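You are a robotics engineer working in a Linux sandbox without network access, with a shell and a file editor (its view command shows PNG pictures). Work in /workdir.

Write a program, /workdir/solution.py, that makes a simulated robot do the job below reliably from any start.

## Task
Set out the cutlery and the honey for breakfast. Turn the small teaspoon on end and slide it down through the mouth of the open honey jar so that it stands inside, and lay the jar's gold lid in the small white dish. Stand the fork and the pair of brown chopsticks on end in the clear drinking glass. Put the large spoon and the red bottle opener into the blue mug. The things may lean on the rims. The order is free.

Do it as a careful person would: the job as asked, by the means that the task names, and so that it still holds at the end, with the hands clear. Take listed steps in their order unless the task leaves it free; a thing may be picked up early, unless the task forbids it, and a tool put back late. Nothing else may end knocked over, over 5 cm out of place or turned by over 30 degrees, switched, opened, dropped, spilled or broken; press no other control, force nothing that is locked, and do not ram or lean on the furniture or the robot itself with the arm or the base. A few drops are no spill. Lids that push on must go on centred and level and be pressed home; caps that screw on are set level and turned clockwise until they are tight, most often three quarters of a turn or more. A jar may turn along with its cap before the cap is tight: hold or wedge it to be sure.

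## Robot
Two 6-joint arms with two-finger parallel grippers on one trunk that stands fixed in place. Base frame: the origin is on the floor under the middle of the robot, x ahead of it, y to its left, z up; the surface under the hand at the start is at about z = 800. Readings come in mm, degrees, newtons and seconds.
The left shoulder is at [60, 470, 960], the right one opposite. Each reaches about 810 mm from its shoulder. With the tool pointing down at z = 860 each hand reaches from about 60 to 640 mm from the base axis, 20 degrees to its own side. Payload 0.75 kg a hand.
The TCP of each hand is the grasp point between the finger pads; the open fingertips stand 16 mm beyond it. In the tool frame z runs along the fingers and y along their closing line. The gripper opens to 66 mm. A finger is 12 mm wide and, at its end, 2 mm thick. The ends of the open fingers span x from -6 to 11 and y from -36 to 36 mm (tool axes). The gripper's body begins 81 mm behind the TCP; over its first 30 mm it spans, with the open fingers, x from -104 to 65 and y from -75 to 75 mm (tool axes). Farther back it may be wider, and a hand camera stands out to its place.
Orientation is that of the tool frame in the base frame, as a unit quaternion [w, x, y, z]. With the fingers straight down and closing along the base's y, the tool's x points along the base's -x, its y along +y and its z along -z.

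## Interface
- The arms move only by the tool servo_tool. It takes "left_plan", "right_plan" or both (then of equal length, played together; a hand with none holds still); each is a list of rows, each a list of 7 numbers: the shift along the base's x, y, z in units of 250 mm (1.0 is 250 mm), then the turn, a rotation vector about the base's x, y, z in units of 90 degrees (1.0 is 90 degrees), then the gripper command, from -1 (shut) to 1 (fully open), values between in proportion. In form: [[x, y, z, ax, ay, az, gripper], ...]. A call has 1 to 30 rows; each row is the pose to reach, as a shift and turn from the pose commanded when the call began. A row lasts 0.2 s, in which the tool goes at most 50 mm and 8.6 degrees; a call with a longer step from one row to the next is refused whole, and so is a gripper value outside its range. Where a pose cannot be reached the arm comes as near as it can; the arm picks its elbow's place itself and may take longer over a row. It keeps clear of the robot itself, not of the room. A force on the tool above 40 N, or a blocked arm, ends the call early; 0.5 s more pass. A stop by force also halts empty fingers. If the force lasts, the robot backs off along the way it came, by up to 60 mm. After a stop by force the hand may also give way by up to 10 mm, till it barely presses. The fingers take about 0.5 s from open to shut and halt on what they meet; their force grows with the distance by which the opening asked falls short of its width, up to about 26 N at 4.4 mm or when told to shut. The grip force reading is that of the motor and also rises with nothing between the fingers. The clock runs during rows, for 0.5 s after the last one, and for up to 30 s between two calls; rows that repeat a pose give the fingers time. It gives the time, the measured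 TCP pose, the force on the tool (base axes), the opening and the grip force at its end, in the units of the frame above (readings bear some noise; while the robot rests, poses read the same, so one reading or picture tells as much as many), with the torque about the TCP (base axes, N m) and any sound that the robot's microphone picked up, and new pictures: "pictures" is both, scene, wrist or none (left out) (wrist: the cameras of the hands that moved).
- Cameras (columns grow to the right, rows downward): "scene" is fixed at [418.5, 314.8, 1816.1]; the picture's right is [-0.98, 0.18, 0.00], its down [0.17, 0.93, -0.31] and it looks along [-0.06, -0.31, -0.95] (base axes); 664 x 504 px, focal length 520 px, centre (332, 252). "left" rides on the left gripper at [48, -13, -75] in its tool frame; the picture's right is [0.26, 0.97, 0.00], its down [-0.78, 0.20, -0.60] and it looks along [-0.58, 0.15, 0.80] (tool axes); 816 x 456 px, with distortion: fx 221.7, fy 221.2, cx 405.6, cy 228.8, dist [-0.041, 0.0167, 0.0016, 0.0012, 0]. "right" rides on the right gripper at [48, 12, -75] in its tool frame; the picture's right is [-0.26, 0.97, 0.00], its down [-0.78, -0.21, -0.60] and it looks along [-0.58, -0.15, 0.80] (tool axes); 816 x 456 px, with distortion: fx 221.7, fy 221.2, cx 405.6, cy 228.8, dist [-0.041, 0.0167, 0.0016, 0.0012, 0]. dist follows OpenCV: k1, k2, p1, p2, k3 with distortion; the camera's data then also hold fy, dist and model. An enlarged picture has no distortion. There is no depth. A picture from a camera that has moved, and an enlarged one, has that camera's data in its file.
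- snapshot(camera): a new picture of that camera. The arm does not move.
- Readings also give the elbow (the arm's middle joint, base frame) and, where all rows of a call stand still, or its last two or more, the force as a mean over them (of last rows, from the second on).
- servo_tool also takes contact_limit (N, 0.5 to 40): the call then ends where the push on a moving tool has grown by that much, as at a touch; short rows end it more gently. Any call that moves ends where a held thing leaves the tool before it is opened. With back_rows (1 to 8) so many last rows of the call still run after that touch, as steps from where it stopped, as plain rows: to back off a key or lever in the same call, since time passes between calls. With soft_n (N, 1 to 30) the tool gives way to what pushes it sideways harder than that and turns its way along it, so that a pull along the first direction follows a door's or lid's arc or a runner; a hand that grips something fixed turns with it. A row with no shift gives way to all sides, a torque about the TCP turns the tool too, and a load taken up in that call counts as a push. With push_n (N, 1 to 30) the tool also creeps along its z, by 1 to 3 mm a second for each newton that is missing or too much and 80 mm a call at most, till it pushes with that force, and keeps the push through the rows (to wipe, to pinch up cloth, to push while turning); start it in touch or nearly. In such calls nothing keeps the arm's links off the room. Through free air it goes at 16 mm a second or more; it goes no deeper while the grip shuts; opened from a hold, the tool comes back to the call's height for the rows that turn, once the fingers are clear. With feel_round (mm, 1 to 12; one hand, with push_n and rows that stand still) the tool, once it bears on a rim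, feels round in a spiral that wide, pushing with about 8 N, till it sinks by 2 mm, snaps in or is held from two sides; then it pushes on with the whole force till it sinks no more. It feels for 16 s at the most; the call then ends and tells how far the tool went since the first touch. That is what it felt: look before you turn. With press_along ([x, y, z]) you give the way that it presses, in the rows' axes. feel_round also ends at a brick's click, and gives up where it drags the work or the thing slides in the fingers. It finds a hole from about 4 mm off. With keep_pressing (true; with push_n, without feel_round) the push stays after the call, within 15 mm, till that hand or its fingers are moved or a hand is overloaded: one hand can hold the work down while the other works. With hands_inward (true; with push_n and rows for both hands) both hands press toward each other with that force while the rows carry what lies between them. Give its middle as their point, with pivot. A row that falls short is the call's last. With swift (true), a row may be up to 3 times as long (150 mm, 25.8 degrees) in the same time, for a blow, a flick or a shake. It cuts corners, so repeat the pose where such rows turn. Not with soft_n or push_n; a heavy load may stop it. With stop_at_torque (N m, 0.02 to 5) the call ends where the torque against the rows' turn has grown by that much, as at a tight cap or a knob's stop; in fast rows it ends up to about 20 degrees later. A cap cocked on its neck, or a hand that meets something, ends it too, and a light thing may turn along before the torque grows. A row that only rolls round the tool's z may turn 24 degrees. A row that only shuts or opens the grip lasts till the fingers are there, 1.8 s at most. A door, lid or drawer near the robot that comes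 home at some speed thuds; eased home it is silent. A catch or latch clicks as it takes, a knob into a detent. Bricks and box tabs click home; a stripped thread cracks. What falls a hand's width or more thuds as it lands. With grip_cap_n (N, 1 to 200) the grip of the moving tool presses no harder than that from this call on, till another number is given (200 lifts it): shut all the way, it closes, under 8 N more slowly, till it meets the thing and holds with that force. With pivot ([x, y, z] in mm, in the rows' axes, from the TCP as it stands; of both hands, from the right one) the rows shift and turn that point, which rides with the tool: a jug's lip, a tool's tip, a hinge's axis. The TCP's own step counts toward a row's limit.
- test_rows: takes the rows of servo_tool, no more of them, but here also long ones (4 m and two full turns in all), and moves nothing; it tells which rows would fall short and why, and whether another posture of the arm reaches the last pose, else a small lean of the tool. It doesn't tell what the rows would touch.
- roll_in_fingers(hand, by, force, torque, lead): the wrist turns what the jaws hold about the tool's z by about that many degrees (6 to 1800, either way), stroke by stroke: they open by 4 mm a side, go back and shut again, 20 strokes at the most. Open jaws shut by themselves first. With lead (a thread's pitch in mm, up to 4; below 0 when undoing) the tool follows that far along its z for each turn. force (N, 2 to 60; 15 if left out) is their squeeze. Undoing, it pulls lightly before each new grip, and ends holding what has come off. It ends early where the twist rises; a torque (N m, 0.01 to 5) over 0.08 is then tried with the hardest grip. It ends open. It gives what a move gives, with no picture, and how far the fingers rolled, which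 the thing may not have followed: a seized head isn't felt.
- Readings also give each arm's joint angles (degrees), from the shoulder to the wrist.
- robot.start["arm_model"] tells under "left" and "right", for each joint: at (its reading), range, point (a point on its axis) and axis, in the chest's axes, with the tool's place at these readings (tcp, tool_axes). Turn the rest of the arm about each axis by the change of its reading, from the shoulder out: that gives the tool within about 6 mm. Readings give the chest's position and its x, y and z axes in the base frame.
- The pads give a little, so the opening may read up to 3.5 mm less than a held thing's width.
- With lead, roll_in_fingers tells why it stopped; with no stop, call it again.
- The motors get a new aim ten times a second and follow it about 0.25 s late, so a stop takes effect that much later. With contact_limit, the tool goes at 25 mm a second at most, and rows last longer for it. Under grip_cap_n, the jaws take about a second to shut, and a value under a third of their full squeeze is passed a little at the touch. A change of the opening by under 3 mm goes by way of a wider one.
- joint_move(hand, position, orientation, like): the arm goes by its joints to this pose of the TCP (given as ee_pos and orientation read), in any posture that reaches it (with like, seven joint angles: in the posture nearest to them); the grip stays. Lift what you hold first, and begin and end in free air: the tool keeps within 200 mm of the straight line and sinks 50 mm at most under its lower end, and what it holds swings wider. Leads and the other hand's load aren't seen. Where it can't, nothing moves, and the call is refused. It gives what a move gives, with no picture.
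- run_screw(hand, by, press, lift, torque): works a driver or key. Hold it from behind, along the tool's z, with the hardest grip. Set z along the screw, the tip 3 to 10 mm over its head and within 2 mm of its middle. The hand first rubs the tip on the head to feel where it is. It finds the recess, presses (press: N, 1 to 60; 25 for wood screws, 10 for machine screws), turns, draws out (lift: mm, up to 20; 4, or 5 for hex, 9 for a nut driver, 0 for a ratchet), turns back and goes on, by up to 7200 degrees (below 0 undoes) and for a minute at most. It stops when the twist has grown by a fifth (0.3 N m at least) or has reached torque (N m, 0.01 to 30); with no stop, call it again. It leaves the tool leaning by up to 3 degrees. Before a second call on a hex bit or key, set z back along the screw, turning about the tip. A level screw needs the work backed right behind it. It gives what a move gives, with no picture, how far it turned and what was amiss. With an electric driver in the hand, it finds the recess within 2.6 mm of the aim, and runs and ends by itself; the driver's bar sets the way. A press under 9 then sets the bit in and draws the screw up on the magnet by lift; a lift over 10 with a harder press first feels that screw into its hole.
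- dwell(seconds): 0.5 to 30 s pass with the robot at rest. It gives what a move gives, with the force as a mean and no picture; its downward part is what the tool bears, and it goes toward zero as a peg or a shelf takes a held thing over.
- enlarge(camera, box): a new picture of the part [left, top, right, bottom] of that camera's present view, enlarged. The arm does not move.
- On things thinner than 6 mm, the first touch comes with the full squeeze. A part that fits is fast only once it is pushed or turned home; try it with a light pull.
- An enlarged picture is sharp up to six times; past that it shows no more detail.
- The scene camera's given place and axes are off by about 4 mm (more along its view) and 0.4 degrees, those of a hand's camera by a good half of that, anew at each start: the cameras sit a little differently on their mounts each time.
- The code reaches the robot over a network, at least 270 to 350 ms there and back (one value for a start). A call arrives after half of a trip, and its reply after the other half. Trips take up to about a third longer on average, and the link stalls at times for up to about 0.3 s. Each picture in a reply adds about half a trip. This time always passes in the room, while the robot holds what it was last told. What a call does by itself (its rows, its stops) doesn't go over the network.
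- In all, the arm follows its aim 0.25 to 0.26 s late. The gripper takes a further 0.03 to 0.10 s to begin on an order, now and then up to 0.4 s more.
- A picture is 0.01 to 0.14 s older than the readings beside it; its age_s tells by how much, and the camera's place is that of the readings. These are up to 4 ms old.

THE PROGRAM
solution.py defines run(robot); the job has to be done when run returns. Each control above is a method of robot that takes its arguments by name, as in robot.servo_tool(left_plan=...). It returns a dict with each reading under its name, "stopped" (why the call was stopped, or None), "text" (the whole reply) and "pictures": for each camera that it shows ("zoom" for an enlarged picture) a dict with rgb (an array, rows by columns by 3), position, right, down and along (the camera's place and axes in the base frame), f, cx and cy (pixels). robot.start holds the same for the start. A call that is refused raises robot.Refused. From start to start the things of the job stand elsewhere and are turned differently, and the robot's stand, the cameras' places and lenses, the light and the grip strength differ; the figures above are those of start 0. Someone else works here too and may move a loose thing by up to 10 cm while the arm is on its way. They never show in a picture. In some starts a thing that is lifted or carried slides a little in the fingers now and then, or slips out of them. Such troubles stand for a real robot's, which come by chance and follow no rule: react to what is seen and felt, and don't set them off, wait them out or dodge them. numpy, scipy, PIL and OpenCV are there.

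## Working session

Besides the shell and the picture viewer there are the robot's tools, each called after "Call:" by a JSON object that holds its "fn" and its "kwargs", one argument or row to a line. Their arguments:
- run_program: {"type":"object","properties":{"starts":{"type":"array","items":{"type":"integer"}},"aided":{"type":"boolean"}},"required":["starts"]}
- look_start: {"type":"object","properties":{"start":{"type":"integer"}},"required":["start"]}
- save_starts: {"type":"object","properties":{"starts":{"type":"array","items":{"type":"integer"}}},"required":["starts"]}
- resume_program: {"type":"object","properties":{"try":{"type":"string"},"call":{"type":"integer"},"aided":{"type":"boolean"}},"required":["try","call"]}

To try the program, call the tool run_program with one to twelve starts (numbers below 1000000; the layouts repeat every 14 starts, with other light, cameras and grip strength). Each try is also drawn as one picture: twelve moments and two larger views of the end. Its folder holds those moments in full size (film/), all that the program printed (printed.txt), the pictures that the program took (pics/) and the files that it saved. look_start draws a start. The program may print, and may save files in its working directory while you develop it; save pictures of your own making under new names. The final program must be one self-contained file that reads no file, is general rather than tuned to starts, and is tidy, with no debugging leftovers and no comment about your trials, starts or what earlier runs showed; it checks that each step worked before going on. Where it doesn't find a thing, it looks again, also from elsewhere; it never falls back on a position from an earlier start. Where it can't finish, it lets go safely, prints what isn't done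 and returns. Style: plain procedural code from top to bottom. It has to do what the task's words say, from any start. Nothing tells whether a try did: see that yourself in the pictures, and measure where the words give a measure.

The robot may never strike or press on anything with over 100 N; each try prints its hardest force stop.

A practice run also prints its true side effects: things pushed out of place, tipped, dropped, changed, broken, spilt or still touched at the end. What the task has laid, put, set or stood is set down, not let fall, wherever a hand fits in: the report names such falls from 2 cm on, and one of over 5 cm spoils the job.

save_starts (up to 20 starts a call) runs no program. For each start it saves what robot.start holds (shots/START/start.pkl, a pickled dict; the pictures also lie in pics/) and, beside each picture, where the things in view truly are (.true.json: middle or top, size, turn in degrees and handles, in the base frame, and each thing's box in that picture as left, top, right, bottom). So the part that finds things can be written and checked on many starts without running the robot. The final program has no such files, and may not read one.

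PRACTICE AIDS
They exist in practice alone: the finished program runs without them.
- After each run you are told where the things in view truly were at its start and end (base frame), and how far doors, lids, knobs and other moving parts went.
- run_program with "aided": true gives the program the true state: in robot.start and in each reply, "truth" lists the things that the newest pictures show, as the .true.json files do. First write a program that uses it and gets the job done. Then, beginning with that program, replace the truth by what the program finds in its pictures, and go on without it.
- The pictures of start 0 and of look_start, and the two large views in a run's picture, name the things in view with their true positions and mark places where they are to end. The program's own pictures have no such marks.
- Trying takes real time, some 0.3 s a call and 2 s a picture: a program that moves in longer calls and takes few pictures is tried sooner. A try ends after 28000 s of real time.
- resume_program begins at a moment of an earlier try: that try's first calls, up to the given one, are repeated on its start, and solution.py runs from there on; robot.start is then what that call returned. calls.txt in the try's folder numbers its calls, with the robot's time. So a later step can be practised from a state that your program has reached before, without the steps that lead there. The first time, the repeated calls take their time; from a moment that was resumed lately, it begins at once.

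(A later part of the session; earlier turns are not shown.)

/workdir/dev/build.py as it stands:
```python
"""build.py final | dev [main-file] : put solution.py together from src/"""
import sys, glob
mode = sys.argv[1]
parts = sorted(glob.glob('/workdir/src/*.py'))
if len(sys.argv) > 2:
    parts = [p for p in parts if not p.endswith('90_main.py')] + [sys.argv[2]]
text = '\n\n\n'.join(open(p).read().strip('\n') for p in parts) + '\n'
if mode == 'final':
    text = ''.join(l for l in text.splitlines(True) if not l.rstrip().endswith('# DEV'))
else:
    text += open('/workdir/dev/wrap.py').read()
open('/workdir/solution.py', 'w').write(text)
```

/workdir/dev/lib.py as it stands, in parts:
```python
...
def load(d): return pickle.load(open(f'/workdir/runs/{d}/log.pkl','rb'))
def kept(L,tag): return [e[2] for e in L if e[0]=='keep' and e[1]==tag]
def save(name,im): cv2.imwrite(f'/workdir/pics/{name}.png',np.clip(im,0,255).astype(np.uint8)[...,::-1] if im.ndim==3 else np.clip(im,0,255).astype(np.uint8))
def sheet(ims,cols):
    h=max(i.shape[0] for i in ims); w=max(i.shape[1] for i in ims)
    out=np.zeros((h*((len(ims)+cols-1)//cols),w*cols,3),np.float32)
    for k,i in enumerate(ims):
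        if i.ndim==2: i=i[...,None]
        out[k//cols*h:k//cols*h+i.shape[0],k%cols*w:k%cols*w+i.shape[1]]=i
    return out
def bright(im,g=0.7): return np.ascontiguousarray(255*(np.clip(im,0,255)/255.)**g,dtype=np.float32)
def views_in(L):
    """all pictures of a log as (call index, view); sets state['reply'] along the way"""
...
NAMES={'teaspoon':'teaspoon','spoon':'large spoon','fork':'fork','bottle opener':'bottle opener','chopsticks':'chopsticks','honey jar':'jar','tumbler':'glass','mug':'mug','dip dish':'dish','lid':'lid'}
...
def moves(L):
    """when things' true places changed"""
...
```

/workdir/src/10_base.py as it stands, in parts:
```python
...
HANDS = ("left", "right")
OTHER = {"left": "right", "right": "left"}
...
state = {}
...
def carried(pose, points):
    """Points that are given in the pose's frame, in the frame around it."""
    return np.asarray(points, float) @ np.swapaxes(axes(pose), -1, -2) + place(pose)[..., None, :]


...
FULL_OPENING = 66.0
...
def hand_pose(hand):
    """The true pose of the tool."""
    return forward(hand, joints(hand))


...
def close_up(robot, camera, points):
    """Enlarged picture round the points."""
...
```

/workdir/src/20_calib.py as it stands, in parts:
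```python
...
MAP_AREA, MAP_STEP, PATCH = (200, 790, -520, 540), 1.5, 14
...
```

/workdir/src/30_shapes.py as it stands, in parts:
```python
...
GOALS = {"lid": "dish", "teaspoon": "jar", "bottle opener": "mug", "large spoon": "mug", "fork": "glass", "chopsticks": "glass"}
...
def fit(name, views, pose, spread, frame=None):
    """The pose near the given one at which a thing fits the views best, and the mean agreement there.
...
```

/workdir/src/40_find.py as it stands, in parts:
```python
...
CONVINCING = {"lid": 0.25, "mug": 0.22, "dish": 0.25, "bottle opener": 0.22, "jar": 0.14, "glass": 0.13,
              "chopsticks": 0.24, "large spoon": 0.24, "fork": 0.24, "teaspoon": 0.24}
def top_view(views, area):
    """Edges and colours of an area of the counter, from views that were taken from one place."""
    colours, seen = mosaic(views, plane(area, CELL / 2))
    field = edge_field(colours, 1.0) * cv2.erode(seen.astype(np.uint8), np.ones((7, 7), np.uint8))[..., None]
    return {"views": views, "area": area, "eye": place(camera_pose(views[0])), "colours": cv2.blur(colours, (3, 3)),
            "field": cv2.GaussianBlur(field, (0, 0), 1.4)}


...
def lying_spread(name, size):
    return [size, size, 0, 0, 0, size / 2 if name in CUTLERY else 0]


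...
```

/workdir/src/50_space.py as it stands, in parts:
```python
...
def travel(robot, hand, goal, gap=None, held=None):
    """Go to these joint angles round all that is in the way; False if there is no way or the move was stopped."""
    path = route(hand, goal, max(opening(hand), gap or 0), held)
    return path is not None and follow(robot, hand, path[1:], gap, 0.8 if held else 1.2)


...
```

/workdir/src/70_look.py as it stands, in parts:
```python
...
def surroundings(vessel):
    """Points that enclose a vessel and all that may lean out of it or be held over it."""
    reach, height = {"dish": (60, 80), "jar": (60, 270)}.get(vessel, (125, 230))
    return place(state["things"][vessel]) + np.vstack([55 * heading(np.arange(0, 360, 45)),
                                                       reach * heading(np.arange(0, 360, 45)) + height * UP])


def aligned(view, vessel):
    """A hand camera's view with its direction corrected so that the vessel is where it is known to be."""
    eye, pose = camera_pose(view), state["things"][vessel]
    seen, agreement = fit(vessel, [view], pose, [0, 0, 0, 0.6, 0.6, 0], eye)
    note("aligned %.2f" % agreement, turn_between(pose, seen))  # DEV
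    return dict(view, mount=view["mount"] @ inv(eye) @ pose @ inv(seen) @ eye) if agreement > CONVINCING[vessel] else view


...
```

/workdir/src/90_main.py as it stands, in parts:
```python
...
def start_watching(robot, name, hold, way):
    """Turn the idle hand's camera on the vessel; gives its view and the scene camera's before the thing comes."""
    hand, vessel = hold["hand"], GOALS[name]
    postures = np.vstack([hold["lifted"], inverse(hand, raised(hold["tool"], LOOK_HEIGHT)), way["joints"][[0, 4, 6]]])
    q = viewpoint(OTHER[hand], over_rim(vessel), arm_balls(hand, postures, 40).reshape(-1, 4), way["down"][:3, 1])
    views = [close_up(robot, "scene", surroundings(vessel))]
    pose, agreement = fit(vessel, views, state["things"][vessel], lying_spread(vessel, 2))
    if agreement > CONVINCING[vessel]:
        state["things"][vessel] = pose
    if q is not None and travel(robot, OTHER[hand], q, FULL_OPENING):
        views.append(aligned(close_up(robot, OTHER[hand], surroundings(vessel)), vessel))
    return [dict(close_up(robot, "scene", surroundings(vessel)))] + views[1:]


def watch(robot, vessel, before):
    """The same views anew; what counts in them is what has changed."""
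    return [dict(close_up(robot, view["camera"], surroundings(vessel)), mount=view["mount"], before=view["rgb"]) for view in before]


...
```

```bash
cd /workdir; python3 - <<'EOF'
s=open('src/90_main.py').read()
a=s.index('    views = [close_up(robot, "scene", surroundings(vessel))]\n    pose, agreement = fit(vessel'); b=s.index('def watch(')
s=s[:a]+'''    posted = q is not None and travel(robot, OTHER[hand], q, FULL_OPENING)
    views = [close_up(robot, "scene", surroundings(vessel))]
    pose, agreement = fit(vessel, views, state["things"][vessel], lying_spread(vessel, 2))
    if agreement > CONVINCING[vessel]:
        state["things"][vessel] = pose
    if posted:
        views.append(aligned(close_up(robot, OTHER[hand], surroundings(vessel)), vessel))
    return views


'''+s[b:]
open('src/90_main.py','w').write(s)
EOF
python3 dev/build.py dev
```

```text
(no output)
```

Call:
{"fn": "run_program", "kwargs": {
  "starts": [2,3],
  "aided": true
}}

```text
start 2: the program ran to its end; ended at 1347 s after 558 calls; force stops 0; side effects: none; picture: runs/008_start2/film.png
truly, at the start (base frame, mm): teaspoon middle [500.0, -136.0, 807.0], turned 79.0 degrees; honey jar top [596.0, -60.0, 804.0], turned 61.0 degrees; fork middle [480.0, 170.0, 811.0], turned -90.0 degrees; tumbler top [579.0, 87.0, 812.0], turned -94.0 degrees; chopsticks middle [375.0, 136.0, 804.0], turned 80.0 degrees; bottle opener middle [375.0, -194.0, 812.0], turned 79.0 degrees; mug top [619.0, -190.0, 807.0], turned -8.0 degrees; spoon middle [532.0, -284.0, 809.0], turned -1.0 degrees; lid middle [410.0, 300.0, 807.0], turned -90.0 degrees; dip dish middle [560.0, 270.0, 815.0], turned -90.0 degrees; honey jar middle [596.0, -60.0, 848.0], turned 61.0 degrees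; tumbler middle [579.0, 87.0, 846.0], turned -94.0 degrees; mug middle [637.0, -192.0, 847.0], turned -8.0 degrees
truly, at the end (base frame, mm): teaspoon middle [608.0, -61.0, 870.0], turned -178.0 degrees; fork middle [610.0, 87.0, 890.0], turned 180.0 degrees; tumbler top [579.0, 87.0, 812.0], turned -94.0 degrees; chopsticks middle [366.0, 135.0, 808.0], turned 78.0 degrees; bottle opener middle [624.0, -187.0, 870.0], turned 173.0 degrees; mug top [619.0, -190.0, 807.0], turned -8.0 degrees; spoon middle [647.0, -201.0, 881.0], turned -3.0 degrees; lid middle [559.0, 269.0, 818.0], turned -101.0 degrees; dip dish middle [560.0, 270.0, 815.0], turned -90.0 degrees
truly, parts that move: kitchen scale tare button slides from 0 (shut) to 2 (open) mm: -0 at the start, -0 to -0 on the way, -0 at the end; kettle switch turns from 0 (shut) to 14 (open) degrees: 0 at the start, 0 to 0 on the way, 0 at the end; carton flap turns from 0 (shut) to 170 (open) degrees: 0 at the start, 0 to 0 on the way, 0 at the end; front dust tab turns from 0 (shut) to 150 (open) degrees: -0 at the start, -0 to -0 on the way, -0 at the end
Not done: the chopsticks is not in the glass.

start 3: the program ran to its end; ended at 990 s after 407 calls; force stops 0; side effects: none; picture: runs/008_start3/film.png
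truly, at the start (base frame, mm): teaspoon middle [430.0, 0.0, 807.0], turned -90.0 degrees; honey jar top [509.0, 34.0, 804.0], turned -4.0 degrees; fork middle [425.0, 192.0, 811.0], turned 94.0 degrees; tumbler top [509.0, 135.0, 812.0], turned -167.0 degrees; chopsticks middle [340.0, 166.0, 804.0], turned 87.0 degrees; bottle opener middle [360.0, -54.0, 812.0], turned 77.0 degrees; mug top [654.0, -96.0, 807.0], turned 69.0 degrees; spoon middle [551.0, -265.0, 809.0], turned -128.0 degrees; lid middle [360.0, 350.0, 807.0], turned -90.0 degrees; dip dish middle [487.0, 423.0, 815.0], turned 83.0 degrees; tumbler middle [509.0, 135.0, 846.0], turned -167.0 degrees; honey jar middle [509.0, 34.0, 848.0], turned -4.0 degrees; large folded baking paper sheet middle [632.0, 375.0, 800.0]
truly, at the end (base frame, mm): teaspoon middle [474.0, -288.0, 807.0], turned -60.0 degrees; honey jar top [521.0, 34.0, 804.0], turned -6.0 degrees; fork middle [539.0, 132.0, 889.0], turned 2.0 degrees; tumbler top [509.0, 135.0, 812.0], turned -166.0 degrees; chopsticks middle [549.0, 145.0, 908.0], turned 2.0 degrees; bottle opener middle [664.0, -89.0, 873.0], turned -171.0 degrees; mug top [654.0, -96.0, 807.0], turned 69.0 degrees; spoon middle [682.0, -106.0, 882.0], turned -5.0 degrees; lid middle [487.0, 421.0, 818.0], turned -73.0 degrees; dip dish middle [487.0, 422.0, 815.0], turned 84.0 degrees
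truly, parts that move: kitchen scale tare button slides from 0 (shut) to 2 (open) mm: -0 at the start, -0 to -0 on the way, -0 at the end; carton flap turns from 0 (shut) to 170 (open) degrees: 0 at the start, 0 to 0 on the way, 0 at the end; front dust tab turns from 0 (shut) to 150 (open) degrees: -0 at the start, -0 to -0 on the way, -0 at the end; kettle switch turns from 0 (shut) to 14 (open) degrees: 0 at the start, 0 to 0 on the way, 0 at the end
Not done: the teaspoon is not in the jar.
```

```bash
cd /workdir; ls -la runs/008_start2; grep -v '\]     ' runs/008_start2/notes.txt | cut -c1-210
```

```text
total 260564
drwxr-xr-x  4 agent agent      4096 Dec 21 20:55 .
drwxr-xr-x 24 agent agent      4096 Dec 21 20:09 ..
-rw-r--r--  1 agent agent     12183 Jan  1  1970 calls.txt
drwxr-xr-x  2 agent agent      4096 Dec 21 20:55 film
-rw-r--r--  1 agent agent   1405707 Jan  1  1970 film.png
-rw-r--r--  1 agent agent 265254217 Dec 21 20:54 log.pkl
-rw-r--r--  1 agent agent     16636 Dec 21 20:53 notes.txt
drwxr-xr-x  2 agent agent     20480 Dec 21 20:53 pics
-rw-r--r--  1 agent agent        46 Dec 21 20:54 printed.txt
-rw-r--r--  1 agent agent     74793 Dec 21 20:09 solution.py
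[38 t=78]  calibrated [145, 193, 164, 128, 102, 160, 158, 221, 227, 207, 181, 184] [ 0.7  0.3 -0.3 -1.3  0.9 -0.9] [-0.1  0.2 -0.4 -0.6  2.4 -1.9]
[38 t=78]  survey lid[-2.7 -2.3  0. ] mug[-4.9 -6.4  0. ] dish[-3.2 -3.5  0. ] bott[-6.2 -3.5 -0.5] jar[-4.6 -4.   0. ] glas[-3.7 -3.3  0. ] chop[-3.7 -1.6  0.3] larg[-5.6 -4.3  0. ] fork[-3.4 -2.7  0. ] teas[-
[38 t=78]  lid {'tilt': 0, 'roll': 0, 'bank': 0, 'end': 0, 'x': 0, 'hand': 'left'} cost 0.3
[41 t=114]  aligned 0.34 [-0.2  0.2 -0. ]
[43 t=118]  look 0.51 wide 0.51 at 0 err[-2.8 -1.8  0. ]
[46 t=123]  look 0.62 wide 0.62 at 0 err[-3.1 -1.9  0. ]
[49 t=129]  shut 58.7 59.0 [-0.  -0.  -1.3]
[51 t=131]  in hand 0.52 58.7 [-0.6 -0.3  1.5] [ 0.9 -1.7  0. ] err[-2.8 -1.5 -1.5]
[56 t=141]  in hand 0.57 58.7 [-0.7 -0.3  1.4] [0.4 0.1 0. ] err[-2.4 -2.  -2.4]
[56 t=141]  vessel 0.27 [0.1 0.1 0. ] err[-3.  -3.3  0. ]
[56 t=141]  way az 94 cost 0.3 room 55 inside 9
[64 t=155]  in hand 0.40 57.5 [-0.   0.1  1.5] [ 0.5 -1.9  0. ] err[-2.3 -1.9 -3.4]
[69 t=161]  in vessel lid 0.39 err[-0.5 -1.  -2.4]
[74 t=172]  survey mug[-4.9 -6.2  0. ] bott[-6.2 -4.5 -0.5] jar[-3.9 -4.1  0. ] glas[-3.4 -2.9  0. ] chop[-3.7 -1.8  0.3] larg[-5.8 -4.4  0. ] fork[-3.4 -2.9  0. ] teas[-5.1 -3.3  0. ]
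[74 t=172]  teaspoon {'end': 1, 'x': 27, 'tilt': 14, 'roll': 180, 'bank': 0, 'hand': 'right'} cost 0.7
[77 t=186]  aligned 0.25 [-0.2 -0.   0. ]
[79 t=192]  look 0.48 wide 0.47 at 0 err[-4.3 -2.5  0. ]
[84 t=200]  look 0.49 wide 0.48 at 0 err[-4.4 -2.6  0. ]
[87 t=207]  shut 7.5 9.0 [-1.4  0.4 -0.3]
[89 t=209]  in hand 0.55 7.5 [-5.2  0.4  2.2] [-0.1 -8.4 -1.2] err[-7.4 -7.3 -9.5]
[94 t=223]  in hand 0.25 7.5 [-1.5 -0.7  1.1] [-0.6  0.2 -0.2] err[-4.3 -4.1  1.3]
[94 t=223]  vessel 0.31 [-0.4  1.3  0. ] err[-5.2 -2.8  0. ]
[94 t=223]  way az -0 cost 0.5 room 21 inside 9
[102 t=239]  in hand 0.37 7.5 [-35.6  -1.7  -1.2] [0.8 1.6 1.1] err[ 5.4 -4.5 36. ]
[107 t=245]  in vessel teaspoon 0.21 err[-5.4 -2.1  0.4]
[112 t=257]  survey mug[-4.9 -6.2  0. ] bott[-6.3 -4.5 -0.5] glas[-3.3 -2.9  0. ] chop[-3.7 -1.8  0.3] larg[-5.8 -4.4  0. ] fork[-3.4 -2.9  0. ]
[112 t=257]  bottle opener {'end': 1, 'x': 30, 'tilt': 14, 'roll': 0, 'bank': 0, 'hand': 'right'} cost 0.7
[115 t=270]  aligned 0.47 [-0.  -0.  -0.1]
[117 t=274]  look 0.43 wide 0.41 at 1 err[-6.2 -7.1 -0.5]
[119 t=278]  look 0.44 wide 0.44 at 0 err[-6.2 -6.8 -0.5]
[122 t=284]  shut 21.5 23.6 [-1.3  1.   0.4]
[124 t=286]  in hand 0.50 21.5 [-7.  -1.3  4.3] [-0.5 -6.4 -2.5] err[-6.9 -0.3  1.7]
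[130 t=301]  in hand 0.34 21.6 [-1.9  0.3  1.2] [ 2.2  7.3 -1.6] err[-2.2 -5.9  1.6]
[130 t=301]  vessel 0.42 [ 0.4 -1.5  0. ] err[-4.4 -8.1  0. ]
[134 t=304]  in hand 0.35 21.6 [-0.6 -0.2 -0.5] [0.7 0.4 0.2] err[-2.  -5.5  2.7]
[134 t=304]  vessel 0.43 [ 0.2 -2.5  0. ] err[-4.6 -9.1  0. ]
[134 t=304]  way az -12 cost 0.6 room 25 inside 13
[143 t=321]  in hand 0.51 21.6 [-2.7 -0.8  5.1] [-0.5 -3.5 -0.9] err[-1.2 -5.3 -1.6]
[148 t=326]  in vessel bottle opener 0.36 err[-1.6 -5.7 -2.1]
[185 t=423]  survey mug[-39.4   1.5   0. ] glas[-3.3 -2.9  0. ] chop[-3.8 -1.8  0.3] larg[-5.8 -4.4  0. ] fork[-3.4 -2.9  0. ]
[185 t=423]  large spoon {'end': -1, 'x': 114, 'tilt': -3, 'roll': 0, 'bank': 0, 'hand': 'right'} cost 5.7
[188 t=440]  aligned 0.47 [-0. -0. -0.]
[190 t=447]  look 0.50 wide 0.50 at 0 err[-5.1 -4.5  0. ]
[193 t=451]  look 0.11 wide 0.15 at 61 err[-41.4  53.1   0. ]
[232 t=546]  survey mug[-39.5   1.    0. ] glas[-3.4 -2.9  0. ] chop[-3.7 -1.8  0.3] larg[-6.2 -4.4  0. ] fork[-3.4 -3.   0. ]
[232 t=546]  fork {'end': 1, 'x': 84, 'tilt': 14, 'roll': 0, 'bank': 0, 'hand': 'left'} cost 0.3
[235 t=552]  aligned 0.32 [ 0.1 -0.  -0.1]
[237 t=557]  look 0.52 wide 0.52 at 0 err[-3.5 -2.5  0. ]
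[239 t=560]  look 0.66 wide 0.65 at 1 err[-3.4 -1.5  0. ]
[242 t=567]  shut 7.1 6.9 [ 0.3 -0.4 -0.2]
[244 t=569]  in hand 0.67 7.1 [-0.3  1.1  1.6] [ 0.6 -6.8  0.8] err[-3.  -0.9  0.8]
[249 t=582]  in hand 0.27 7.1 [-5.9  1.1  3.6] [-1.2 -3.9 -0.8] err[-5.3 -3.1 -5.5]
[249 t=582]  vessel 0.29 [-0.2  2.2  0. ] err[-4.3 -1.3  0. ]
[253 t=586]  in hand 0.28 7.1 [ 0.  -0.4 -0. ] [0.6 1.  0.6] err[-4.3 -2.7 -5.8]
[253 t=586]  vessel 0.30 [0.9 1.9 0. ] err[-3.2 -1.6  0. ]
[253 t=586]  way az 0 cost 0.3 room 30 inside 11
[263 t=605]  in hand 0.57 7.1 [0.2 0.  1.6] [ 0.  -1.5 -0.3] err[-3.6 -3.7 -6. ]
[268 t=611]  in vessel fork 0.23 err[-4.9 -3.4 -0.5]
[305 t=708]  survey mug[-39.4   0.9   0. ] glas[91.  -2.2  0. ] chop[-3.8 -1.8  0.3] larg[-6.2 -4.4  0. ]
[305 t=708]  chopsticks {'end': 1, 'x': 112, 'tilt': 14, 'roll': 180, 'bank': 0, 'hand': 'left'} cost 3.0
[308 t=718]  aligned 0.08 [ 0.8 -1.4 -0.4]
[310 t=723]  look 0.66 wide 0.65 at 0 err[-3.4 -2.3  0.3]
[314 t=729]  look 0.69 wide 0.69 at 0 err[-3.6 -1.7  0.3]
[318 t=738]  shut 10.9 12.8 [-1.4  0.1  0. ]
[320 t=740]  in hand 0.72 10.9 [ 0.5 -0.1  0.2] [-0.7 -2.4 -0.1] err[-3.9 -0.9 -0.1]
[325 t=753]  in hand 0.33 10.8 [-4.6 -0.5  1.1] [-0.6 -0.2  0.4] err[-2.7 -5.2  2.8]
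[325 t=753]  vessel 0.08 [11.7  0.3  0. ] err[102.7  -1.9   0. ]
[368 t=867]  survey mug[-39.6   1.1   0. ] glas[90.6 -2.2  0. ] chop[-3.9 -2.1  0.3] larg[-6.2 -4.4  0. ]
[368 t=867]  large spoon {'end': -1, 'x': 114, 'tilt': 6, 'roll': 0, 'bank': 0, 'hand': 'right'} cost 4.6
[371 t=883]  aligned 0.48 [-0.1 -0.  -0.1]
[373 t=890]  look 0.46 wide 0.45 at 1 err[-5.6 -4.1  0. ]
[375 t=893]  look 0.54 wide 0.50 at 2 err[-6.  -5.1  0. ]
[379 t=902]  shut 2.9 6.8 [-0.9  3.   0.1]
[381 t=904]  in hand 0.41 2.9 [-3.4 -0.2 -1.3] [ -1.1 -11.9   4. ] err[-7.5 -0.4  5.5]
[386 t=918]  in hand 0.39 2.9 [-0.6  2.   3.7] [-0.2  2.7 -0.6] err[-2.  -4.7 -0.3]
[386 t=918]  vessel 0.46 [0.4 0.6 0. ] err[-40.8   0.6   0. ]
[386 t=918]  way az 0 cost 3.5 room 11 inside 7
[393 t=931]  in hand 0.37 2.9 [2.8 3.2 8.8] [ -0.9 -14.9  -1.6] err[ 2.1 -8.1  0.9]
[398 t=937]  in vessel large spoon 0.22 err[-5.4 -3.4  0.6]
[403 t=950]  survey glas[90.5 -2.2  0. ] chop[-3.8 -2.1  0.3]
[403 t=950]  chopsticks {'end': 1, 'x': 112, 'tilt': 14, 'roll': 180, 'bank': 0, 'hand': 'left'} cost 3.0
[406 t=962]  aligned 0.12 [ 1.1 -2.  -1.4]
[408 t=967]  look 0.61 wide 0.60 at 0 err[-4.1 -4.   0.3]
[412 t=973]  look 0.67 wide 0.68 at 2 err[-3.8 -4.   0.3]
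[418 t=985]  shut 11.5 12.8 [-2.7 -1.1  0.3]
[420 t=987]  in hand 0.72 11.5 [2.  0.2 0.3] [ 0.1 -2.9  0.2] err[-3.4 -0.9 -0.8]
[426 t=1000]  in hand 0.35 11.2 [0.3 0.1 2.2] [0.6 0.2 0.2] err[-2.2 -5.  -1.3]
[426 t=1000]  vessel 0.07 [11.3  0.4  0. ] err[101.9  -1.8   0. ]
[437 t=1031]  survey glas[90.4 -2.3  0. ] chop[-3.8 -1.5  0.3]
[437 t=1031]  chopsticks {'end': 1, 'x': 112, 'tilt': 14, 'roll': 180, 'bank': 0, 'hand': 'left'} cost 3.0
[440 t=1042]  aligned 0.08 [ 0.8 -1.5 -1.2]
[442 t=1047]  look 0.64 wide 0.64 at 0 err[-3.6 -1.9  0.3]
[447 t=1055]  look 0.70 wide 0.69 at 1 err[-3.6 -1.5  0.3]
[451 t=1063]  shut 11.1 12.8 [0.3 0.1 0.1]
[453 t=1065]  in hand 0.72 11.1 [5.7 0.5 0.2] [ 0.1 -6.5  0.7] err[-2.1  4.4  1.2]
[458 t=1077]  in hand 0.34 11.1 [-3.8 -0.   1.4] [1.1 2.3 0.7] err[-3.  -5.   0.9]
[458 t=1077]  vessel 0.07 [11.3  0.5  0. ] err[101.7  -1.7   0. ]
[469 t=1109]  survey glas[91.1 -2.1  0. ] chop[-3.6 -1.7  0.3]
[469 t=1109]  chopsticks {'end': 1, 'x': 112, 'tilt': 14, 'roll': 180, 'bank': 0, 'hand': 'left'} cost 3.0
[472 t=1121]  aligned 0.10 [ 0.7 -1.4 -1.3]
[474 t=1126]  look 0.64 wide 0.64 at 0 err[-3.5 -2.1  0.3]
[476 t=1129]  look 0.69 wide 0.68 at 0 err[-3.4 -1.   0.3]
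[479 t=1136]  shut 10.9 12.8 [-3.6  0.4  0.1]
[481 t=1138]  in hand 0.73 10.9 [ 2.1 -0.1  0.2] [-0.2 -2.5  0.8] err[-3.5  1.2 -0.7]
[486 t=1150]  in hand 0.32 11.1 [-1.7 -0.2  1.4] [-0.1  2.5  1.1] err[-2.4 -4.9 -1.4]
[486 t=1150]  vessel 0.08 [9.9 0.2 0. ] err[101.  -2.   0.]
[497 t=1182]  survey glas[90.6 -2.2  0. ] chop[-4.1 -1.4  0.3]
[497 t=1182]  chopsticks {'end': 1, 'x': 112, 'tilt': 14, 'roll': 180, 'bank': 0, 'hand': 'left'} cost 3.0
[500 t=1194]  aligned 0.09 [ 0.7 -1.3 -0.6]
[502 t=1200]  look 0.60 wide 0.59 at 1 err[-4.2 -2.4  0.3]
[504 t=1202]  look 0.69 wide 0.68 at 1 err[-3.7 -1.3  0.3]
[507 t=1209]  shut 11.3 12.8 [-0.9 -0.2  0.1]
[509 t=1211]  in hand 0.72 11.3 [ 1.   0.2 -0.3] [-0.3 -4.8  0.3] err[-3.  -0.7  0.1]
[517 t=1228]  in hand 0.32 11.2 [-4.6 -0.3  1.4] [-0.6  2.6  0.6] err[-1.9 -4.8  1.5]
[517 t=1228]  vessel 0.08 [3.1 0.7 0. ] err[93.8 -1.5  0. ]
[526 t=1257]  survey glas[90.6 -2.2  0. ] chop[-3.4 -1.6  0.3]
[526 t=1257]  chopsticks {'end': 1, 'x': 112, 'tilt': 14, 'roll': 180, 'bank': 0, 'hand': 'left'} cost 3.0
[529 t=1271]  aligned 0.12 [ 1.  -1.8 -1.3]
[531 t=1277]  look 0.61 wide 0.61 at 1 err[-3.4 -2.7  0.3]
[536 t=1284]  look 0.69 wide 0.68 at 0 err[-3.  -1.7  0.3]
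[542 t=1296]  shut 11.4 12.8 [-2.1 -0.9  0.1]
[544 t=1298]  in hand 0.72 11.4 [0.3 0.1 0.4] [-0.1 -1.6  0.2] err[-3.6 -0.1 -0.5]
[552 t=1315]  in hand 0.15 10.6 [-14.8   0.1   9.6] [-0.5 -1.9  1.9] err[  1.7 -12.2   7.6]
[552 t=1315]  vessel 0.09 [11.5  0.2  0. ] err[102.1  -2.    0. ]
[554 t=1332]  stopped servo_tool stopped in row 3 (left hand): the held thing left the tool; the commanded pose is now the measured one
```

```bash
cd /workdir; ls -la runs/008_start3 | tail -8; grep -v '\]     ' runs/008_start3/notes.txt | cut -c1-200 | grep -v -e aligned; grep -n -A12 'in vessel bottle' runs/008_start2/notes.txt | cut -c1-150;  grep -A14 'in vessel fork' runs/008_start2/notes.txt | cut -c1-150
```

```text
-rw-r--r--  1 agent agent      8767 Jan  1  1970 calls.txt
drwxr-xr-x  2 agent agent      4096 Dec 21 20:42 film
-rw-r--r--  1 agent agent   1378475 Jan  1  1970 film.png
-rw-r--r--  1 agent agent 179801498 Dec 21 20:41 log.pkl
-rw-r--r--  1 agent agent     13095 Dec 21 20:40 notes.txt
drwxr-xr-x  2 agent agent     12288 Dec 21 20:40 pics
-rw-r--r--  1 agent agent        42 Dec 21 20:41 printed.txt
-rw-r--r--  1 agent agent     74793 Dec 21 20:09 solution.py
[38 t=80]  calibrated [125, 149, 157, 62, 57, 114, 117, 95, 126, 113, 119, 81] [-2.4  0.1 -0.5  6.9  2.   0.6] [ 1.   0.2 -0.2 -3.5  0.9 -1.8]
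[39 t=105]  survey lid[-4.2 -4.9  0. ] mug[-1.6 -4.1  0. ] dish[-4.5 -4.7  0. ] bott[-3.5 -5.3 -0.5] jar[-1.9 -5.1  0. ] glas[-1.2 -4.8  0. ] chop[-4.3 -4.2  0.3] larg[-2.3 -4.9  0. ] fork[-3.9 -4.   
[39 t=105]  lid {'tilt': 0, 'roll': 0, 'bank': 0, 'end': 0, 'x': 0, 'hand': 'left'} cost 0.3
[44 t=133]  look 0.51 wide 0.51 at 0 err[-4.  -3.6  0. ]
[49 t=141]  look 0.61 wide 0.61 at 0 err[-3.7 -3.5  0. ]
[55 t=153]  shut 58.2 59.0 [ 0.1 -1.2 -0.5]
[57 t=156]  in hand 0.51 58.2 [0.2 0.8 0. ] [ 0.5  0.  -0. ] err[-3.8 -3.  -0.5]
[62 t=165]  in hand 0.54 58.2 [-0.1  0.6 -0. ] [-0.   0.6  0. ] err[-3.9 -2.9  0.2]
[62 t=165]  vessel 0.33 [0.6 0.4 0. ] err[-3.8 -4.3  0. ]
[62 t=165]  way az 30 cost 0.4 room 54 inside 9
[71 t=181]  in hand 0.38 58.2 [0.5 0.3 0.7] [-0.2 -0.2 -0. ] err[-3.8 -2.5 -0. ]
[76 t=186]  in vessel lid 0.43 err[-2.3 -0.9 -2.3]
[81 t=197]  survey mug[-2.  -3.4  0. ] bott[-4.  -6.6 -0.5] jar[-1.8 -5.2  0. ] glas[-1.9 -4.4  0. ] chop[-4.3 -4.2  0.3] larg[-2.2 -4.8  0. ] fork[-3.9 -4.6  0. ] teas[-3.1 -4.8  0. ]
[81 t=197]  teaspoon {'end': 1, 'x': 27, 'tilt': 22, 'roll': 180, 'bank': 10, 'hand': 'left'} cost 6.7
[86 t=218]  look 0.47 wide 0.47 at 0 err[-3.9 -5.2  0. ]
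[89 t=222]  look 0.48 wide 0.48 at 0 err[-3.7 -4.8  0. ]
[92 t=229]  shut 1.6 9.0 [2.9 0.4 3.1]
[99 t=243]  survey mug[-2.  -3.3  0. ] bott[-4.  -6.6 -0.5] jar[-1.8 -5.2  0. ] glas[-1.8 -4.4  0. ] chop[-4.3 -4.2  0.3] larg[-2.2 -4.8  0. ] fork[-4.1 -3.5  0. ] teas[-3.6 -4.1  0. ]
[99 t=243]  bottle opener {'end': 1, 'x': 30, 'tilt': 14, 'roll': 180, 'bank': 0, 'hand': 'right'} cost 1.0
[104 t=265]  look 0.49 wide 0.42 at 2 err[-3.4 -5.3 -0.5]
[106 t=269]  look 0.59 wide 0.59 at 0 err[-3.8 -5.8 -0.5]
[109 t=275]  shut 21.8 23.6 [ 2.2 -1.1  0. ]
[111 t=278]  in hand 0.61 21.8 [ 3.4 -1.5  0.9] [ 0.7 -0.9 -0.8] err[-3.5 -2.7 -1.5]
[116 t=290]  in hand 0.29 21.8 [-2.3 -1.6 -0.3] [-1.2 -0.8 -1.7] err[ 0.6 -5.6  3.9]
[116 t=290]  vessel 0.48 [ 0.2 -1.4  0. ] err[-2.3 -4.9  0. ]
[116 t=290]  way az 0 cost 0.6 room 21 inside 13
[127 t=312]  in hand 0.36 21.8 [ 2.1 -1.3  3.8] [-0.3 -8.6 -1.4] err[ 9.  -8.2 -0.1]
[132 t=318]  in vessel bottle opener 0.17 err[-1.2 -3.8  0.9]
[152 t=372]  in vessel bottle opener 0.32 err[ 0.1 -4.2 -1.9]
[166 t=414]  survey mug[-74.4  28.3   0. ] bott[-75.3  60.4  -1.9] jar[-1.8 -5.2  0. ] glas[-1.9 -4.4  0. ] chop[-4.3 -4.3  0.3] larg[-2.2 -4.8  0. ] fork[-4.2 -3.6  0. ] teas[-3.4 -4.2  0. ]
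[166 t=414]  large spoon {'end': -1, 'x': 114, 'tilt': 14, 'roll': 0, 'bank': 0, 'hand': 'right'} cost 3.6
[171 t=434]  look 0.53 wide 0.53 at 0 err[-3.  -6.1  0. ]
[175 t=440]  look 0.63 wide 0.61 at 1 err[-2.9 -5.5  0. ]
[181 t=452]  shut 2.9 6.8 [-1.1  1.8 -0.1]
[183 t=455]  in hand 0.78 2.9 [-0.1 -0.8 -0.3] [ 0.6  0.3 -1.3] err[-3.3 -5.5  0.1]
[189 t=472]  in hand 0.24 2.9 [-1.   1.2  1.1] [-1.3  1.  -1. ] err[-0.1 -5.2  1.9]
[189 t=472]  vessel 0.02 [-9.4  6.   0. ] err[-83.9  34.2   0. ]
[201 t=507]  survey mug[-1.9 -3.5  0. ] jar[-1.8 -5.2  0. ] glas[-1.8 -4.5  0. ] chop[-4.3 -4.2  0.3] larg[-1.9 -4.9  0. ] fork[-4.  -3.8  0. ] teas[-3.6 -4.2  0. ]
[201 t=507]  fork {'end': -1, 'x': 110, 'tilt': 14, 'roll': 0, 'bank': 0, 'hand': 'left'} cost 1.7
[206 t=524]  look 0.56 wide 0.56 at 0 err[-3.2 -5.4  0. ]
[208 t=527]  look 0.58 wide 0.56 at 1 err[-2.8 -8.4  0. ]
[211 t=533]  shut 5.7 5.4 [ 0.6 -0.3  0.4]
[213 t=535]  in hand 0.45 5.7 [-0.8  2.2  0.2] [-0.6 -0.9 -1.6] err[-1.3 -8.7 -0.2]
[218 t=548]  in hand 0.17 5.7 [0.8 0.8 2.9] [-0.4 -4.5  0.4] err[-2.8 -4.4 -5.3]
[218 t=548]  vessel 0.25 [ 0.5 -0.2  0. ] err[-1.3 -4.9  0. ]
[218 t=548]  way az -0 cost 1.1 room 25 inside 13
[226 t=563]  in hand 0.46 5.7 [-0.6  0.3 -0.2] [ 0.9 -1.1 -1.1] err[-3.5 -5.2 -5.5]
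[231 t=569]  in vessel fork 0.23 err[-2.2 -4.8  1.4]
[236 t=583]  survey mug[-2.  -3.4  0. ] jar[-1.8 -5.2  0. ] glas[-1.8 -4.3  0. ] chop[-4.3 -4.3  0.3] larg[-1.9 -5.   0. ] teas[-3.6 -4.2  0. ]
[236 t=583]  chopsticks {'end': -1, 'x': 112, 'tilt': 14, 'roll': 0, 'bank': 0, 'hand': 'left'} cost 1.9
[241 t=614]  look 0.51 wide 0.49 at 1 err[-3.2 -4.5  0.3]
[243 t=616]  look 0.60 wide 0.60 at 0 err[-3.  -5.2  0.3]
[246 t=623]  shut 11.2 12.8 [-1.1 -0.8  0.4]
[248 t=625]  in hand 0.60 11.2 [ 2.7  1.4 -0.5] [ 1.  -5.5  1.1] err[-2.9 -1.7 -0.8]
[253 t=638]  in hand 0.31 11.1 [12.8 -0.  -1.7] [1.5 2.3 0.2] err[ 2.2 -4.8 15.4]
[253 t=638]  vessel 0.21 [0.6 0.2 0. ] err[-1.3 -4.7  0. ]
[257 t=643]  in hand 0.33 11.1 [ 0.7 -1.4  1.3] [ 0.4 -2.1 -1.8] err[ 5.  -2.6 15. ]
[257 t=643]  vessel 0.22 [0.6 0.  0. ] err[-1.3 -4.8  0. ]
[257 t=643]  way az 0 cost 2.2 room 16 inside 5
[266 t=661]  in hand 0.66 11.1 [-0.7 -4.7 -0.2] [ 0.5 13.2 -0.6] err[-0.1  1.8 15.3]
[271 t=667]  in vessel chopsticks 0.23 err[-1.2 -3.1 -0. ]
[276 t=681]  survey mug[-1.9 -3.4  0. ] jar[-1.8 -5.2  0. ] larg[-1.9 -5.   0. ] teas[-3.6 -4.2  0. ]
[276 t=681]  teaspoon {'end': 1, 'x': 27, 'tilt': 22, 'roll': 180, 'bank': 10, 'hand': 'left'} cost 7.8
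[281 t=697]  look 0.42 wide 0.42 at 0 err[-4.4 -3.8  0. ]
[286 t=705]  look 0.41 wide 0.38 at 3 err[-2.7 -4.5  0. ]
[291 t=713]  stopped servo_tool stopped in row 5 (left hand): the held thing left the tool; the commanded pose is now the measured one
[291 t=716]  shut 0.0 9.0 [ 0.9  0.7 -0.1]
[298 t=729]  survey mug[-2.  -3.4  0. ] jar[-1.8 -5.1  0. ] larg[-1.9 -5.   0. ] teas[-3.5 -4.2  0. ]
[298 t=729]  large spoon {'end': -1, 'x': 114, 'tilt': 14, 'roll': 0, 'bank': 0, 'hand': 'right'} cost 4.0
[303 t=751]  look 0.53 wide 0.51 at 1 err[-2.  -5.3  0. ]
[305 t=754]  look 0.64 wide 0.61 at 1 err[-2.3 -5.5  0. ]
[308 t=760]  shut 3.1 6.8 [-0.2  1.7  0.1]
[310 t=763]  in hand 0.77 3.0 [-0.5 -1.1  0.4] [-0.9  1.3 -0.6] err[-3.  -4.9 -0.4]
[316 t=778]  in hand 0.30 3.0 [-1.9  0.1  1. ] [-1.   1.8 -0. ] err[-0.7 -4.6  1.5]
[316 t=778]  vessel 0.40 [ 2.3 -1.9  0. ] err[ 0.2 -5.9  0. ]
[316 t=778]  way az 0 cost 3.9 room 15 inside 3
[323 t=792]  in hand 0.46 3.0 [ 0.5 -0.3 -0.7] [-1.7 -0.7  1.1] err[-1.8 -3.5  1.6]
[328 t=798]  in vessel large spoon 0.26 err[-1.2 -3.2  1. ]
[333 t=814]  survey jar[-1.8 -5.1  0. ] teas[-3.5 -4.2  0. ]
[333 t=814]  teaspoon {'end': 1, 'x': 36, 'tilt': 22, 'roll': 180, 'bank': 19, 'hand': 'left'} cost 14.7
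[338 t=830]  look 0.42 wide 0.40 at 1 err[-4.4 -4.2  0. ]
[340 t=833]  look 0.43 wide 0.42 at 1 err[-4.  -4.1  0. ]
[343 t=839]  shut 1.1 8.4 [ 3.3 -0.4  2.6]
[350 t=853]  survey jar[-2.  -4.9  0. ] teas[-2.7 -4.5  0. ]
[350 t=853]  teaspoon {'end': 1, 'x': 27, 'tilt': 14, 'roll': 180, 'bank': 19, 'hand': 'left'} cost 18.0
[355 t=868]  look 0.42 wide 0.40 at 1 err[-3.5 -4.6  0. ]
[360 t=876]  look 0.47 wide 0.44 at 2 err[-3.4 -4.9  0. ]
[364 t=885]  shut 0.0 9.0 [ 0.8  0.2 -1.4]
[371 t=899]  survey jar[-2.1 -4.9  0. ] teas[-3.4 -4.1  0. ]
[371 t=899]  teaspoon {'end': 1, 'x': 18, 'tilt': 22, 'roll': 180, 'bank': 19, 'hand': 'left'} cost 32.9
[376 t=914]  look 0.40 wide 0.40 at 0 err[-4.2 -4.2  0. ]
[378 t=917]  look 0.50 wide 0.45 at 1 err[-3.2 -4.6  0. ]
[381 t=924]  shut 0.0 9.4 [-0.9 -0.6 -1.9]
[388 t=937]  survey jar[-2.4 -5.2  0. ] teas[-3.2 -3.7  0. ]
[388 t=937]  teaspoon no plan True [[   0.5    0.9    0.   435. ]
 [  -0.9    0.5    0.  -229.4]
 [   0.     0.     1.   800. ]
 [   0.     0.     0.     1. ]]
[390 t=950]  look 0.43 wide 0.42 at 0 err[-2.  -5.3  0. ]
[392 t=952]  look 0.50 wide 0.50 at 1 err[-1.6 -5.4  0. ]
[398 t=965]  shut 3.8 5.1 [-1.1  2.2  0.7]
[400 t=967]  in hand 0.56 3.8 [0.2 1.2 1.3] [-1.7  0.8 -1.8] err[-3.7 -5.2 -1.9]
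75:[148 t=326]  in vessel bottle opener 0.36 err[-1.6 -5.7 -2.1]
76-[153 t=339]      mug [(0.09, 0.12), (0.14, 0.12), (0.08, 0.09), (0.09, 0.09)]
77-[153 t=339]      mug [(0.09, 0.12), (0.14, 0.12)]
78-[153 t=339]      glass [(0.21, 0.18), (0.2, 0.15), (0.19, 0.13)]
79-[153 t=339]      chopsticks [(0.72, 0.45)]
80-[153 t=339]      large spoon [(0.62, 0.43)]
81-[153 t=339]      fork [(0.57, 0.43)]
82-[161 t=339]      mug [(0.08, 0.13), (0.13, 0.12), (0.08, 0.09), (0.07, 0.09)]
83-[161 t=339]      mug [(0.18, 0.18)]
84-[163 t=359]      mug []
85-[163 t=359]      mug []
86-[165 t=364]      mug []
87-[165 t=364]      mug []
[268 t=611]  in vessel fork 0.23 err[-4.9 -3.4 -0.5]
[273 t=625]      mug [(0.11, 0.12), (0.09, 0.09), (0.08, 0.09), (0.13, 0.09)]
[273 t=625]      mug [(0.11, 0.12), (0.08, 0.09)]
[273 t=625]      glass [(0.17, 0.1), (0.08, 0.1), (0.09, 0.09), (0.1, 0.09)]
[273 t=625]      chopsticks [(0.72, 0.45)]
[273 t=625]      large spoon [(0.74, 0.5)]
[281 t=625]      mug [(0.12, 0.12), (0.06, 0.1), (0.08, 0.1)]
[281 t=625]      mug [(0.18, 0.18)]
[283 t=643]      mug []
[283 t=643]      mug []
[285 t=648]      mug []
[285 t=648]      mug []
[288 t=658]      mug []
[288 t=658]      mug []
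[290 t=663]      mug []
```

View /workdir/runs/008_start3/film.png

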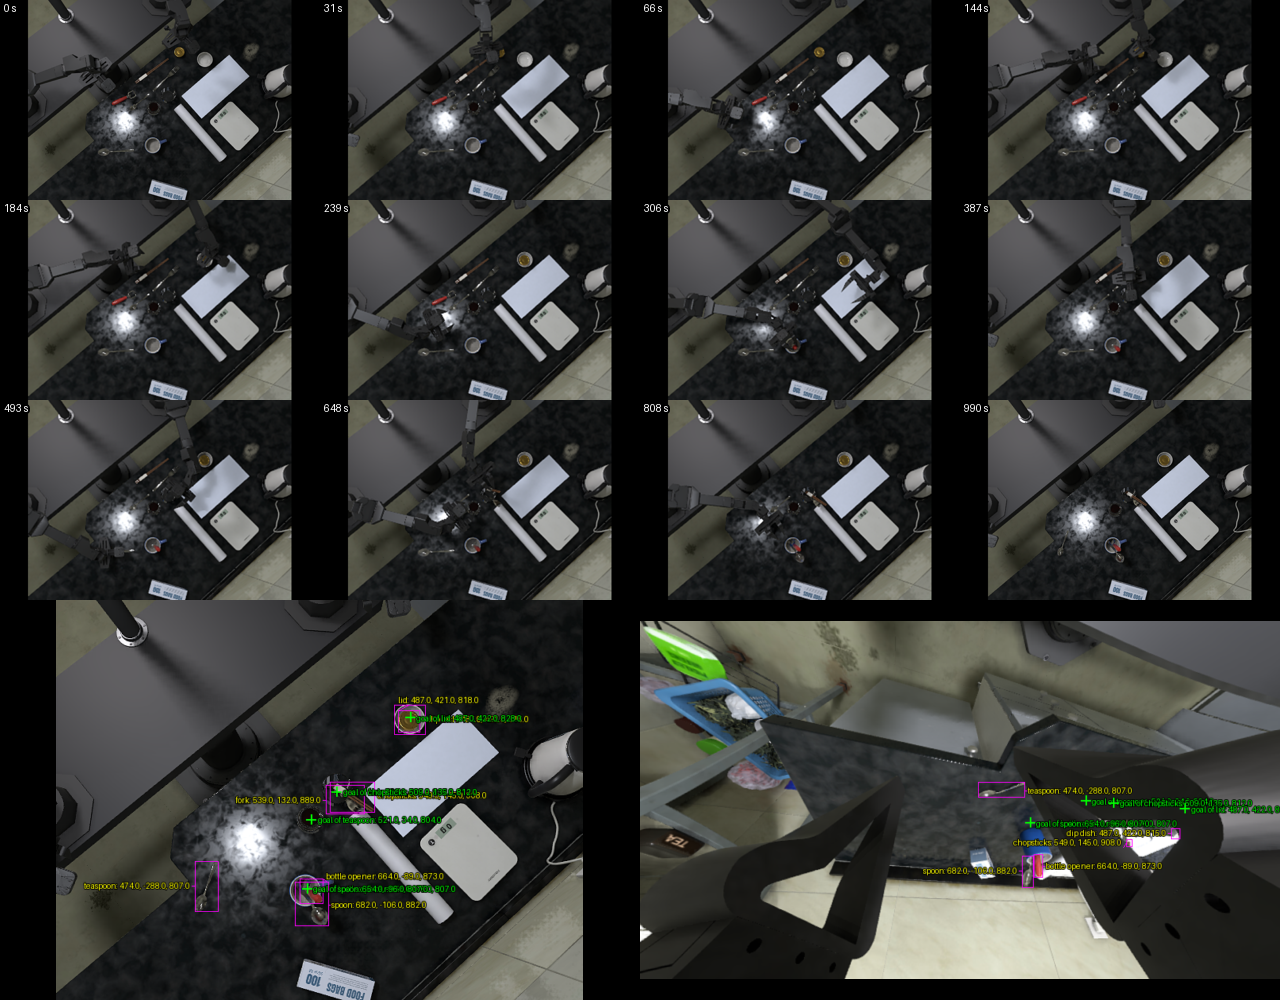

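```bash
cd /workdir; cat >> dev/lib.py <<'EOF'
def slides(L,step=2.5):
    """true centre of held things in the tool's frame, where it changed"""
    errs=kept(L,'errors')[-1]; n=0; last={}; out=[]
    for e in L[1:]:
        if e[0]=='keep': continue
        n+=1
        if isinstance(e[2],str): continue
        r=e[2]
        if 'left_ee_pos' in r: state['reply']=R=r
        state['errors']=errs
        for h in HANDS:
            if not (1<R[h+'_opening']<60 and R[h+'_finger_force']>20): last.pop(h,0); continue
            for t in r.get('truth') or []:
                if NAMES.get(t['name']) in GOALS and 'centre' in t and t['foot_top_z'][0]>803:
                    c=carried(inv(hand_pose(h)),[t['centre']])[0]
                    if norm(c)<75 and abs(c[1])<16:
                        if h not in last or last[h][0]!=t['name'] or norm(c-last[h][1])>step: out.append((n,t['name'],c,t['tilt'],R[h+'_opening'],h not in last)); last[h]=(t['name'],c)
    return out
EOF
cat > dev/t27.py <<'EOF'
exec(open('/workdir/dev/lib.py').read())
ims=[]
for d in ('008_start2','008_start3'):
    L=load(d); print(d,moves(L))
    line_=''
    for n,name,c,tilt,op,new in slides(L,4):
        if new: print(line_); line_=name[:5]
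        line_+=' %d%s'%(n,c.round().astype(int))
    print(line_)
    V=dict(views_in(L)); state['errors']=kept(L,'errors')[-1]
    if d.endswith('2'):
        print(V[272]['rgb'].shape,V[272]['rgb'].dtype)
        for calls in ((151,152,153),(271,272,273)):
            top=top_view([V[c] for c in calls],MAP_AREA); ims.append(np.rot90(bright(top['colours']),2)[:330,330:900])
        ims+=[bright(cv2.resize(V[c]['rgb'],(435,330))) for c in (549,550)]
        ims+=[bright(cv2.resize(V[c]['rgb'],(570,319))) for c in (552,193)]
    del L
save('a',sheet(ims,2))
EOF
OMP_NUM_THREADS=1 python3 dev/t27.py; sed -n 545,560p runs/008_start2/calls.txt
```

```text
008_start2 [('spoon', 'call', 190, 191, 'by', array([ 35., -55.,   0.]), -7.0, 'hand dist', [353, 40], 'before', [353, 100])]

lid 50[-2  1 14]
teasp 88[48  5 21] 90[43  3 26]
bottl 123[-47  -6  18] 125[-41  -6  24]
fork 243[-11   4  10] 245[-11  -1  14]
chops 319[ 7  4 14]
spoon 380[-11  -3   9] 382[-16  -2  16]
chops 419[10  3 15]
chops 452[ 6  3 15]
chops 480[ 7  4 13]
chops 508[ 7  3 14] 510[ 4  4 13]
chops 543[ 8  3 15] 545[ 3  4 17]
(504, 664, 3) uint8
545 1309.1 s servo_tool
546 1310.6 s servo_tool
547 1312.2 s servo_tool
548 1313.7 s servo_tool
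549 1315.2 s servo_tool
550 1315.5 s enlarge
551 1316.1 s enlarge
552 1316.6 s snapshot
553 1332.0 s servo_tool
554 1333.4 s servo_tool
555 1335.5 s servo_tool
556 1337.9 s servo_tool
557 1341.8 s servo_tool
558 1346.8 s servo_toolTraceback (most recent call last):
  File "/workdir/dev/t27.py", line 15, in <module>
    ims+=[bright(cv2.resize(V[c]['rgb'],(435,330))) for c in (549,550)]
                            ~^^^
KeyError: 549
```

```bash
cd /workdir; sed -i 's/(549,550)/(550,551)/' dev/t27.py; OMP_NUM_THREADS=1 python3 dev/t27.py | tail -11; cat > dev/t28.py <<'EOF'
exec(open('/workdir/dev/lib.py').read())
L=load('008_start2'); n=0
for e in L[1:]:
    if e[0]=='keep': continue
    n+=1
    if n>=543:
        r=e[2]; print(n,e[0],r.get('left_ee_pos'),r.get('left_opening'),r.get('left_finger_force'),[(t['centre'],t['yaw'],t['tilt']) for t in r.get('truth') or [] if t['name']=='chopsticks' and 'centre' in t])
print([e[2]['text'] for e in L if e[0]=='servo_tool' and e[2]['stopped']][0][:900])
EOF
python3 dev/t28.py
```

```text
chops 543[ 8  3 15] 545[ 3  4 17]
(504, 664, 3) uint8
008_start3 []

lid 56[-1  4 14]
bottl 110[51  0 17] 112[45  4 18]
spoon 182[-23   0  15] 184[-21  -4  16] 185[-17  -3  16] 191[-23   0  15]
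fork 212[-3  4  8] 214[-4 -5 11]
chops 247[12  4 11] 249[ 5 -5 17] 261[-34  11  62] 261[ 5 -4 17] 262[-29  12  59] 262[ 5 -5 16] 263[-23  10  55] 263[ 6 -5 17] 264[-15  12  48] 264[ 5 -5 17] 265[-14  11  46] 265[ 6 -5 17] 266[-14  11  46] 266[ 6 -5 17]
spoon 309[-22   0  15] 312[-17  -5  16]
teasp 399[-16  -1  14]
543 servo_tool [369.9, 124.1, 848.5] 11.4 27.8 [([374.0, 135.0, 836.0], 78.0, 1)]
544 snapshot None None None [([374.0, 134.0, 836.0], 78.0, 1)]
545 servo_tool [670.3, 103.1, 1051.3] 10.6 28.3 [([675.0, 86.0, 1036.0], 119.0, 37)]
546 servo_tool [667.3, 101.6, 1042.8] 10.6 28.0 [([672.0, 85.0, 1027.0], 119.0, 37)]
547 servo_tool [669.8, 102.7, 1056.3] 10.6 27.6 [([675.0, 86.0, 1041.0], 119.0, 38)]
548 servo_tool [671.0, 103.8, 1044.6] 10.6 27.9 [([676.0, 87.0, 1029.0], 120.0, 37)]
549 servo_tool [666.4, 101.9, 1054.6] 10.6 28.0 [([671.0, 85.0, 1039.0], 118.0, 37)]
550 enlarge None None None [([671.0, 85.0, 1039.0], 118.0, 37)]
551 enlarge None None None [([671.0, 85.0, 1039.0], 118.0, 37)]
552 snapshot None None None [([671.0, 85.0, 1039.0], 118.0, 37)]
553 servo_tool [372.4, 119.2, 851.5] 11.3 28.5 [([376.0, 127.0, 836.0], 78.0, 16)]
554 servo_tool [370.5, 122.0, 838.7] 0.1 20.2 [([366.0, 135.0, 808.0], 78.0, 90)]
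555 servo_tool [370.5, 121.8, 839.2] 35.1 0.0 [([366.0, 135.0, 808.0], 78.0, 90)]
556 servo_tool [370.7, 122.4, 890.8] 35.1 0.0 [([366.0, 135.0, 808.0], 78.0, 90)]
557 servo_tool [272.1, 476.5, 1063.3] 66.1 0.0 [([366.0, 135.0, 808.0], 78.0, 90)]
558 servo_tool [271.4, 476.5, 1062.5] 66.1 0.0 [([366.0, 135.0, 808.0], 78.0, 90)]
t: 1333.4
left_ee_pos: [370.5, 122.0, 838.7]
left_orientation: [-0.071, 0.765, 0.634, 0.085]
left_wrist_force: [-1.1, 3.1, -4.3]
left_wrist_torque: [-0.27, -0.11, -0.01]
left_opening: 0.1
left_finger_force: 20.2
left_joint angles: [52.3, 36.3, 0.0, 80.0, -10.0, 72.5, -44.8]
left_elbow: [196.7, 294.2, 1166.7]
right_ee_pos: [570.1, -0.4, 1006.9]
right_orientation: [0.412, -0.292, 0.848, 0.16]
right_wrist_force: [-7.3, -7.1, -3.9]
right_wrist_torque: [0.24, -0.34, -0.01]
right_opening: 66.0
right_finger_force: 0.0
right_joint angles: [43.3, 39.4, 0.0, 55.5, -4.6, 32.8, 8.0]
right_elbow: [233.5, -307.9, 1151.6]
left joints allow a turn about the tool's z of: [130.0, -220.0]
chest position: [0.0, 0.1, 959.9]
chest axes: [[1.0, 0.0, 0.0], [0.0, 1.0, 0.0], [0.0, 0.0, 1.0]]
stopped in row 3 (left hand): the held thing left the tool; the commanded pose is now the measured one
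```

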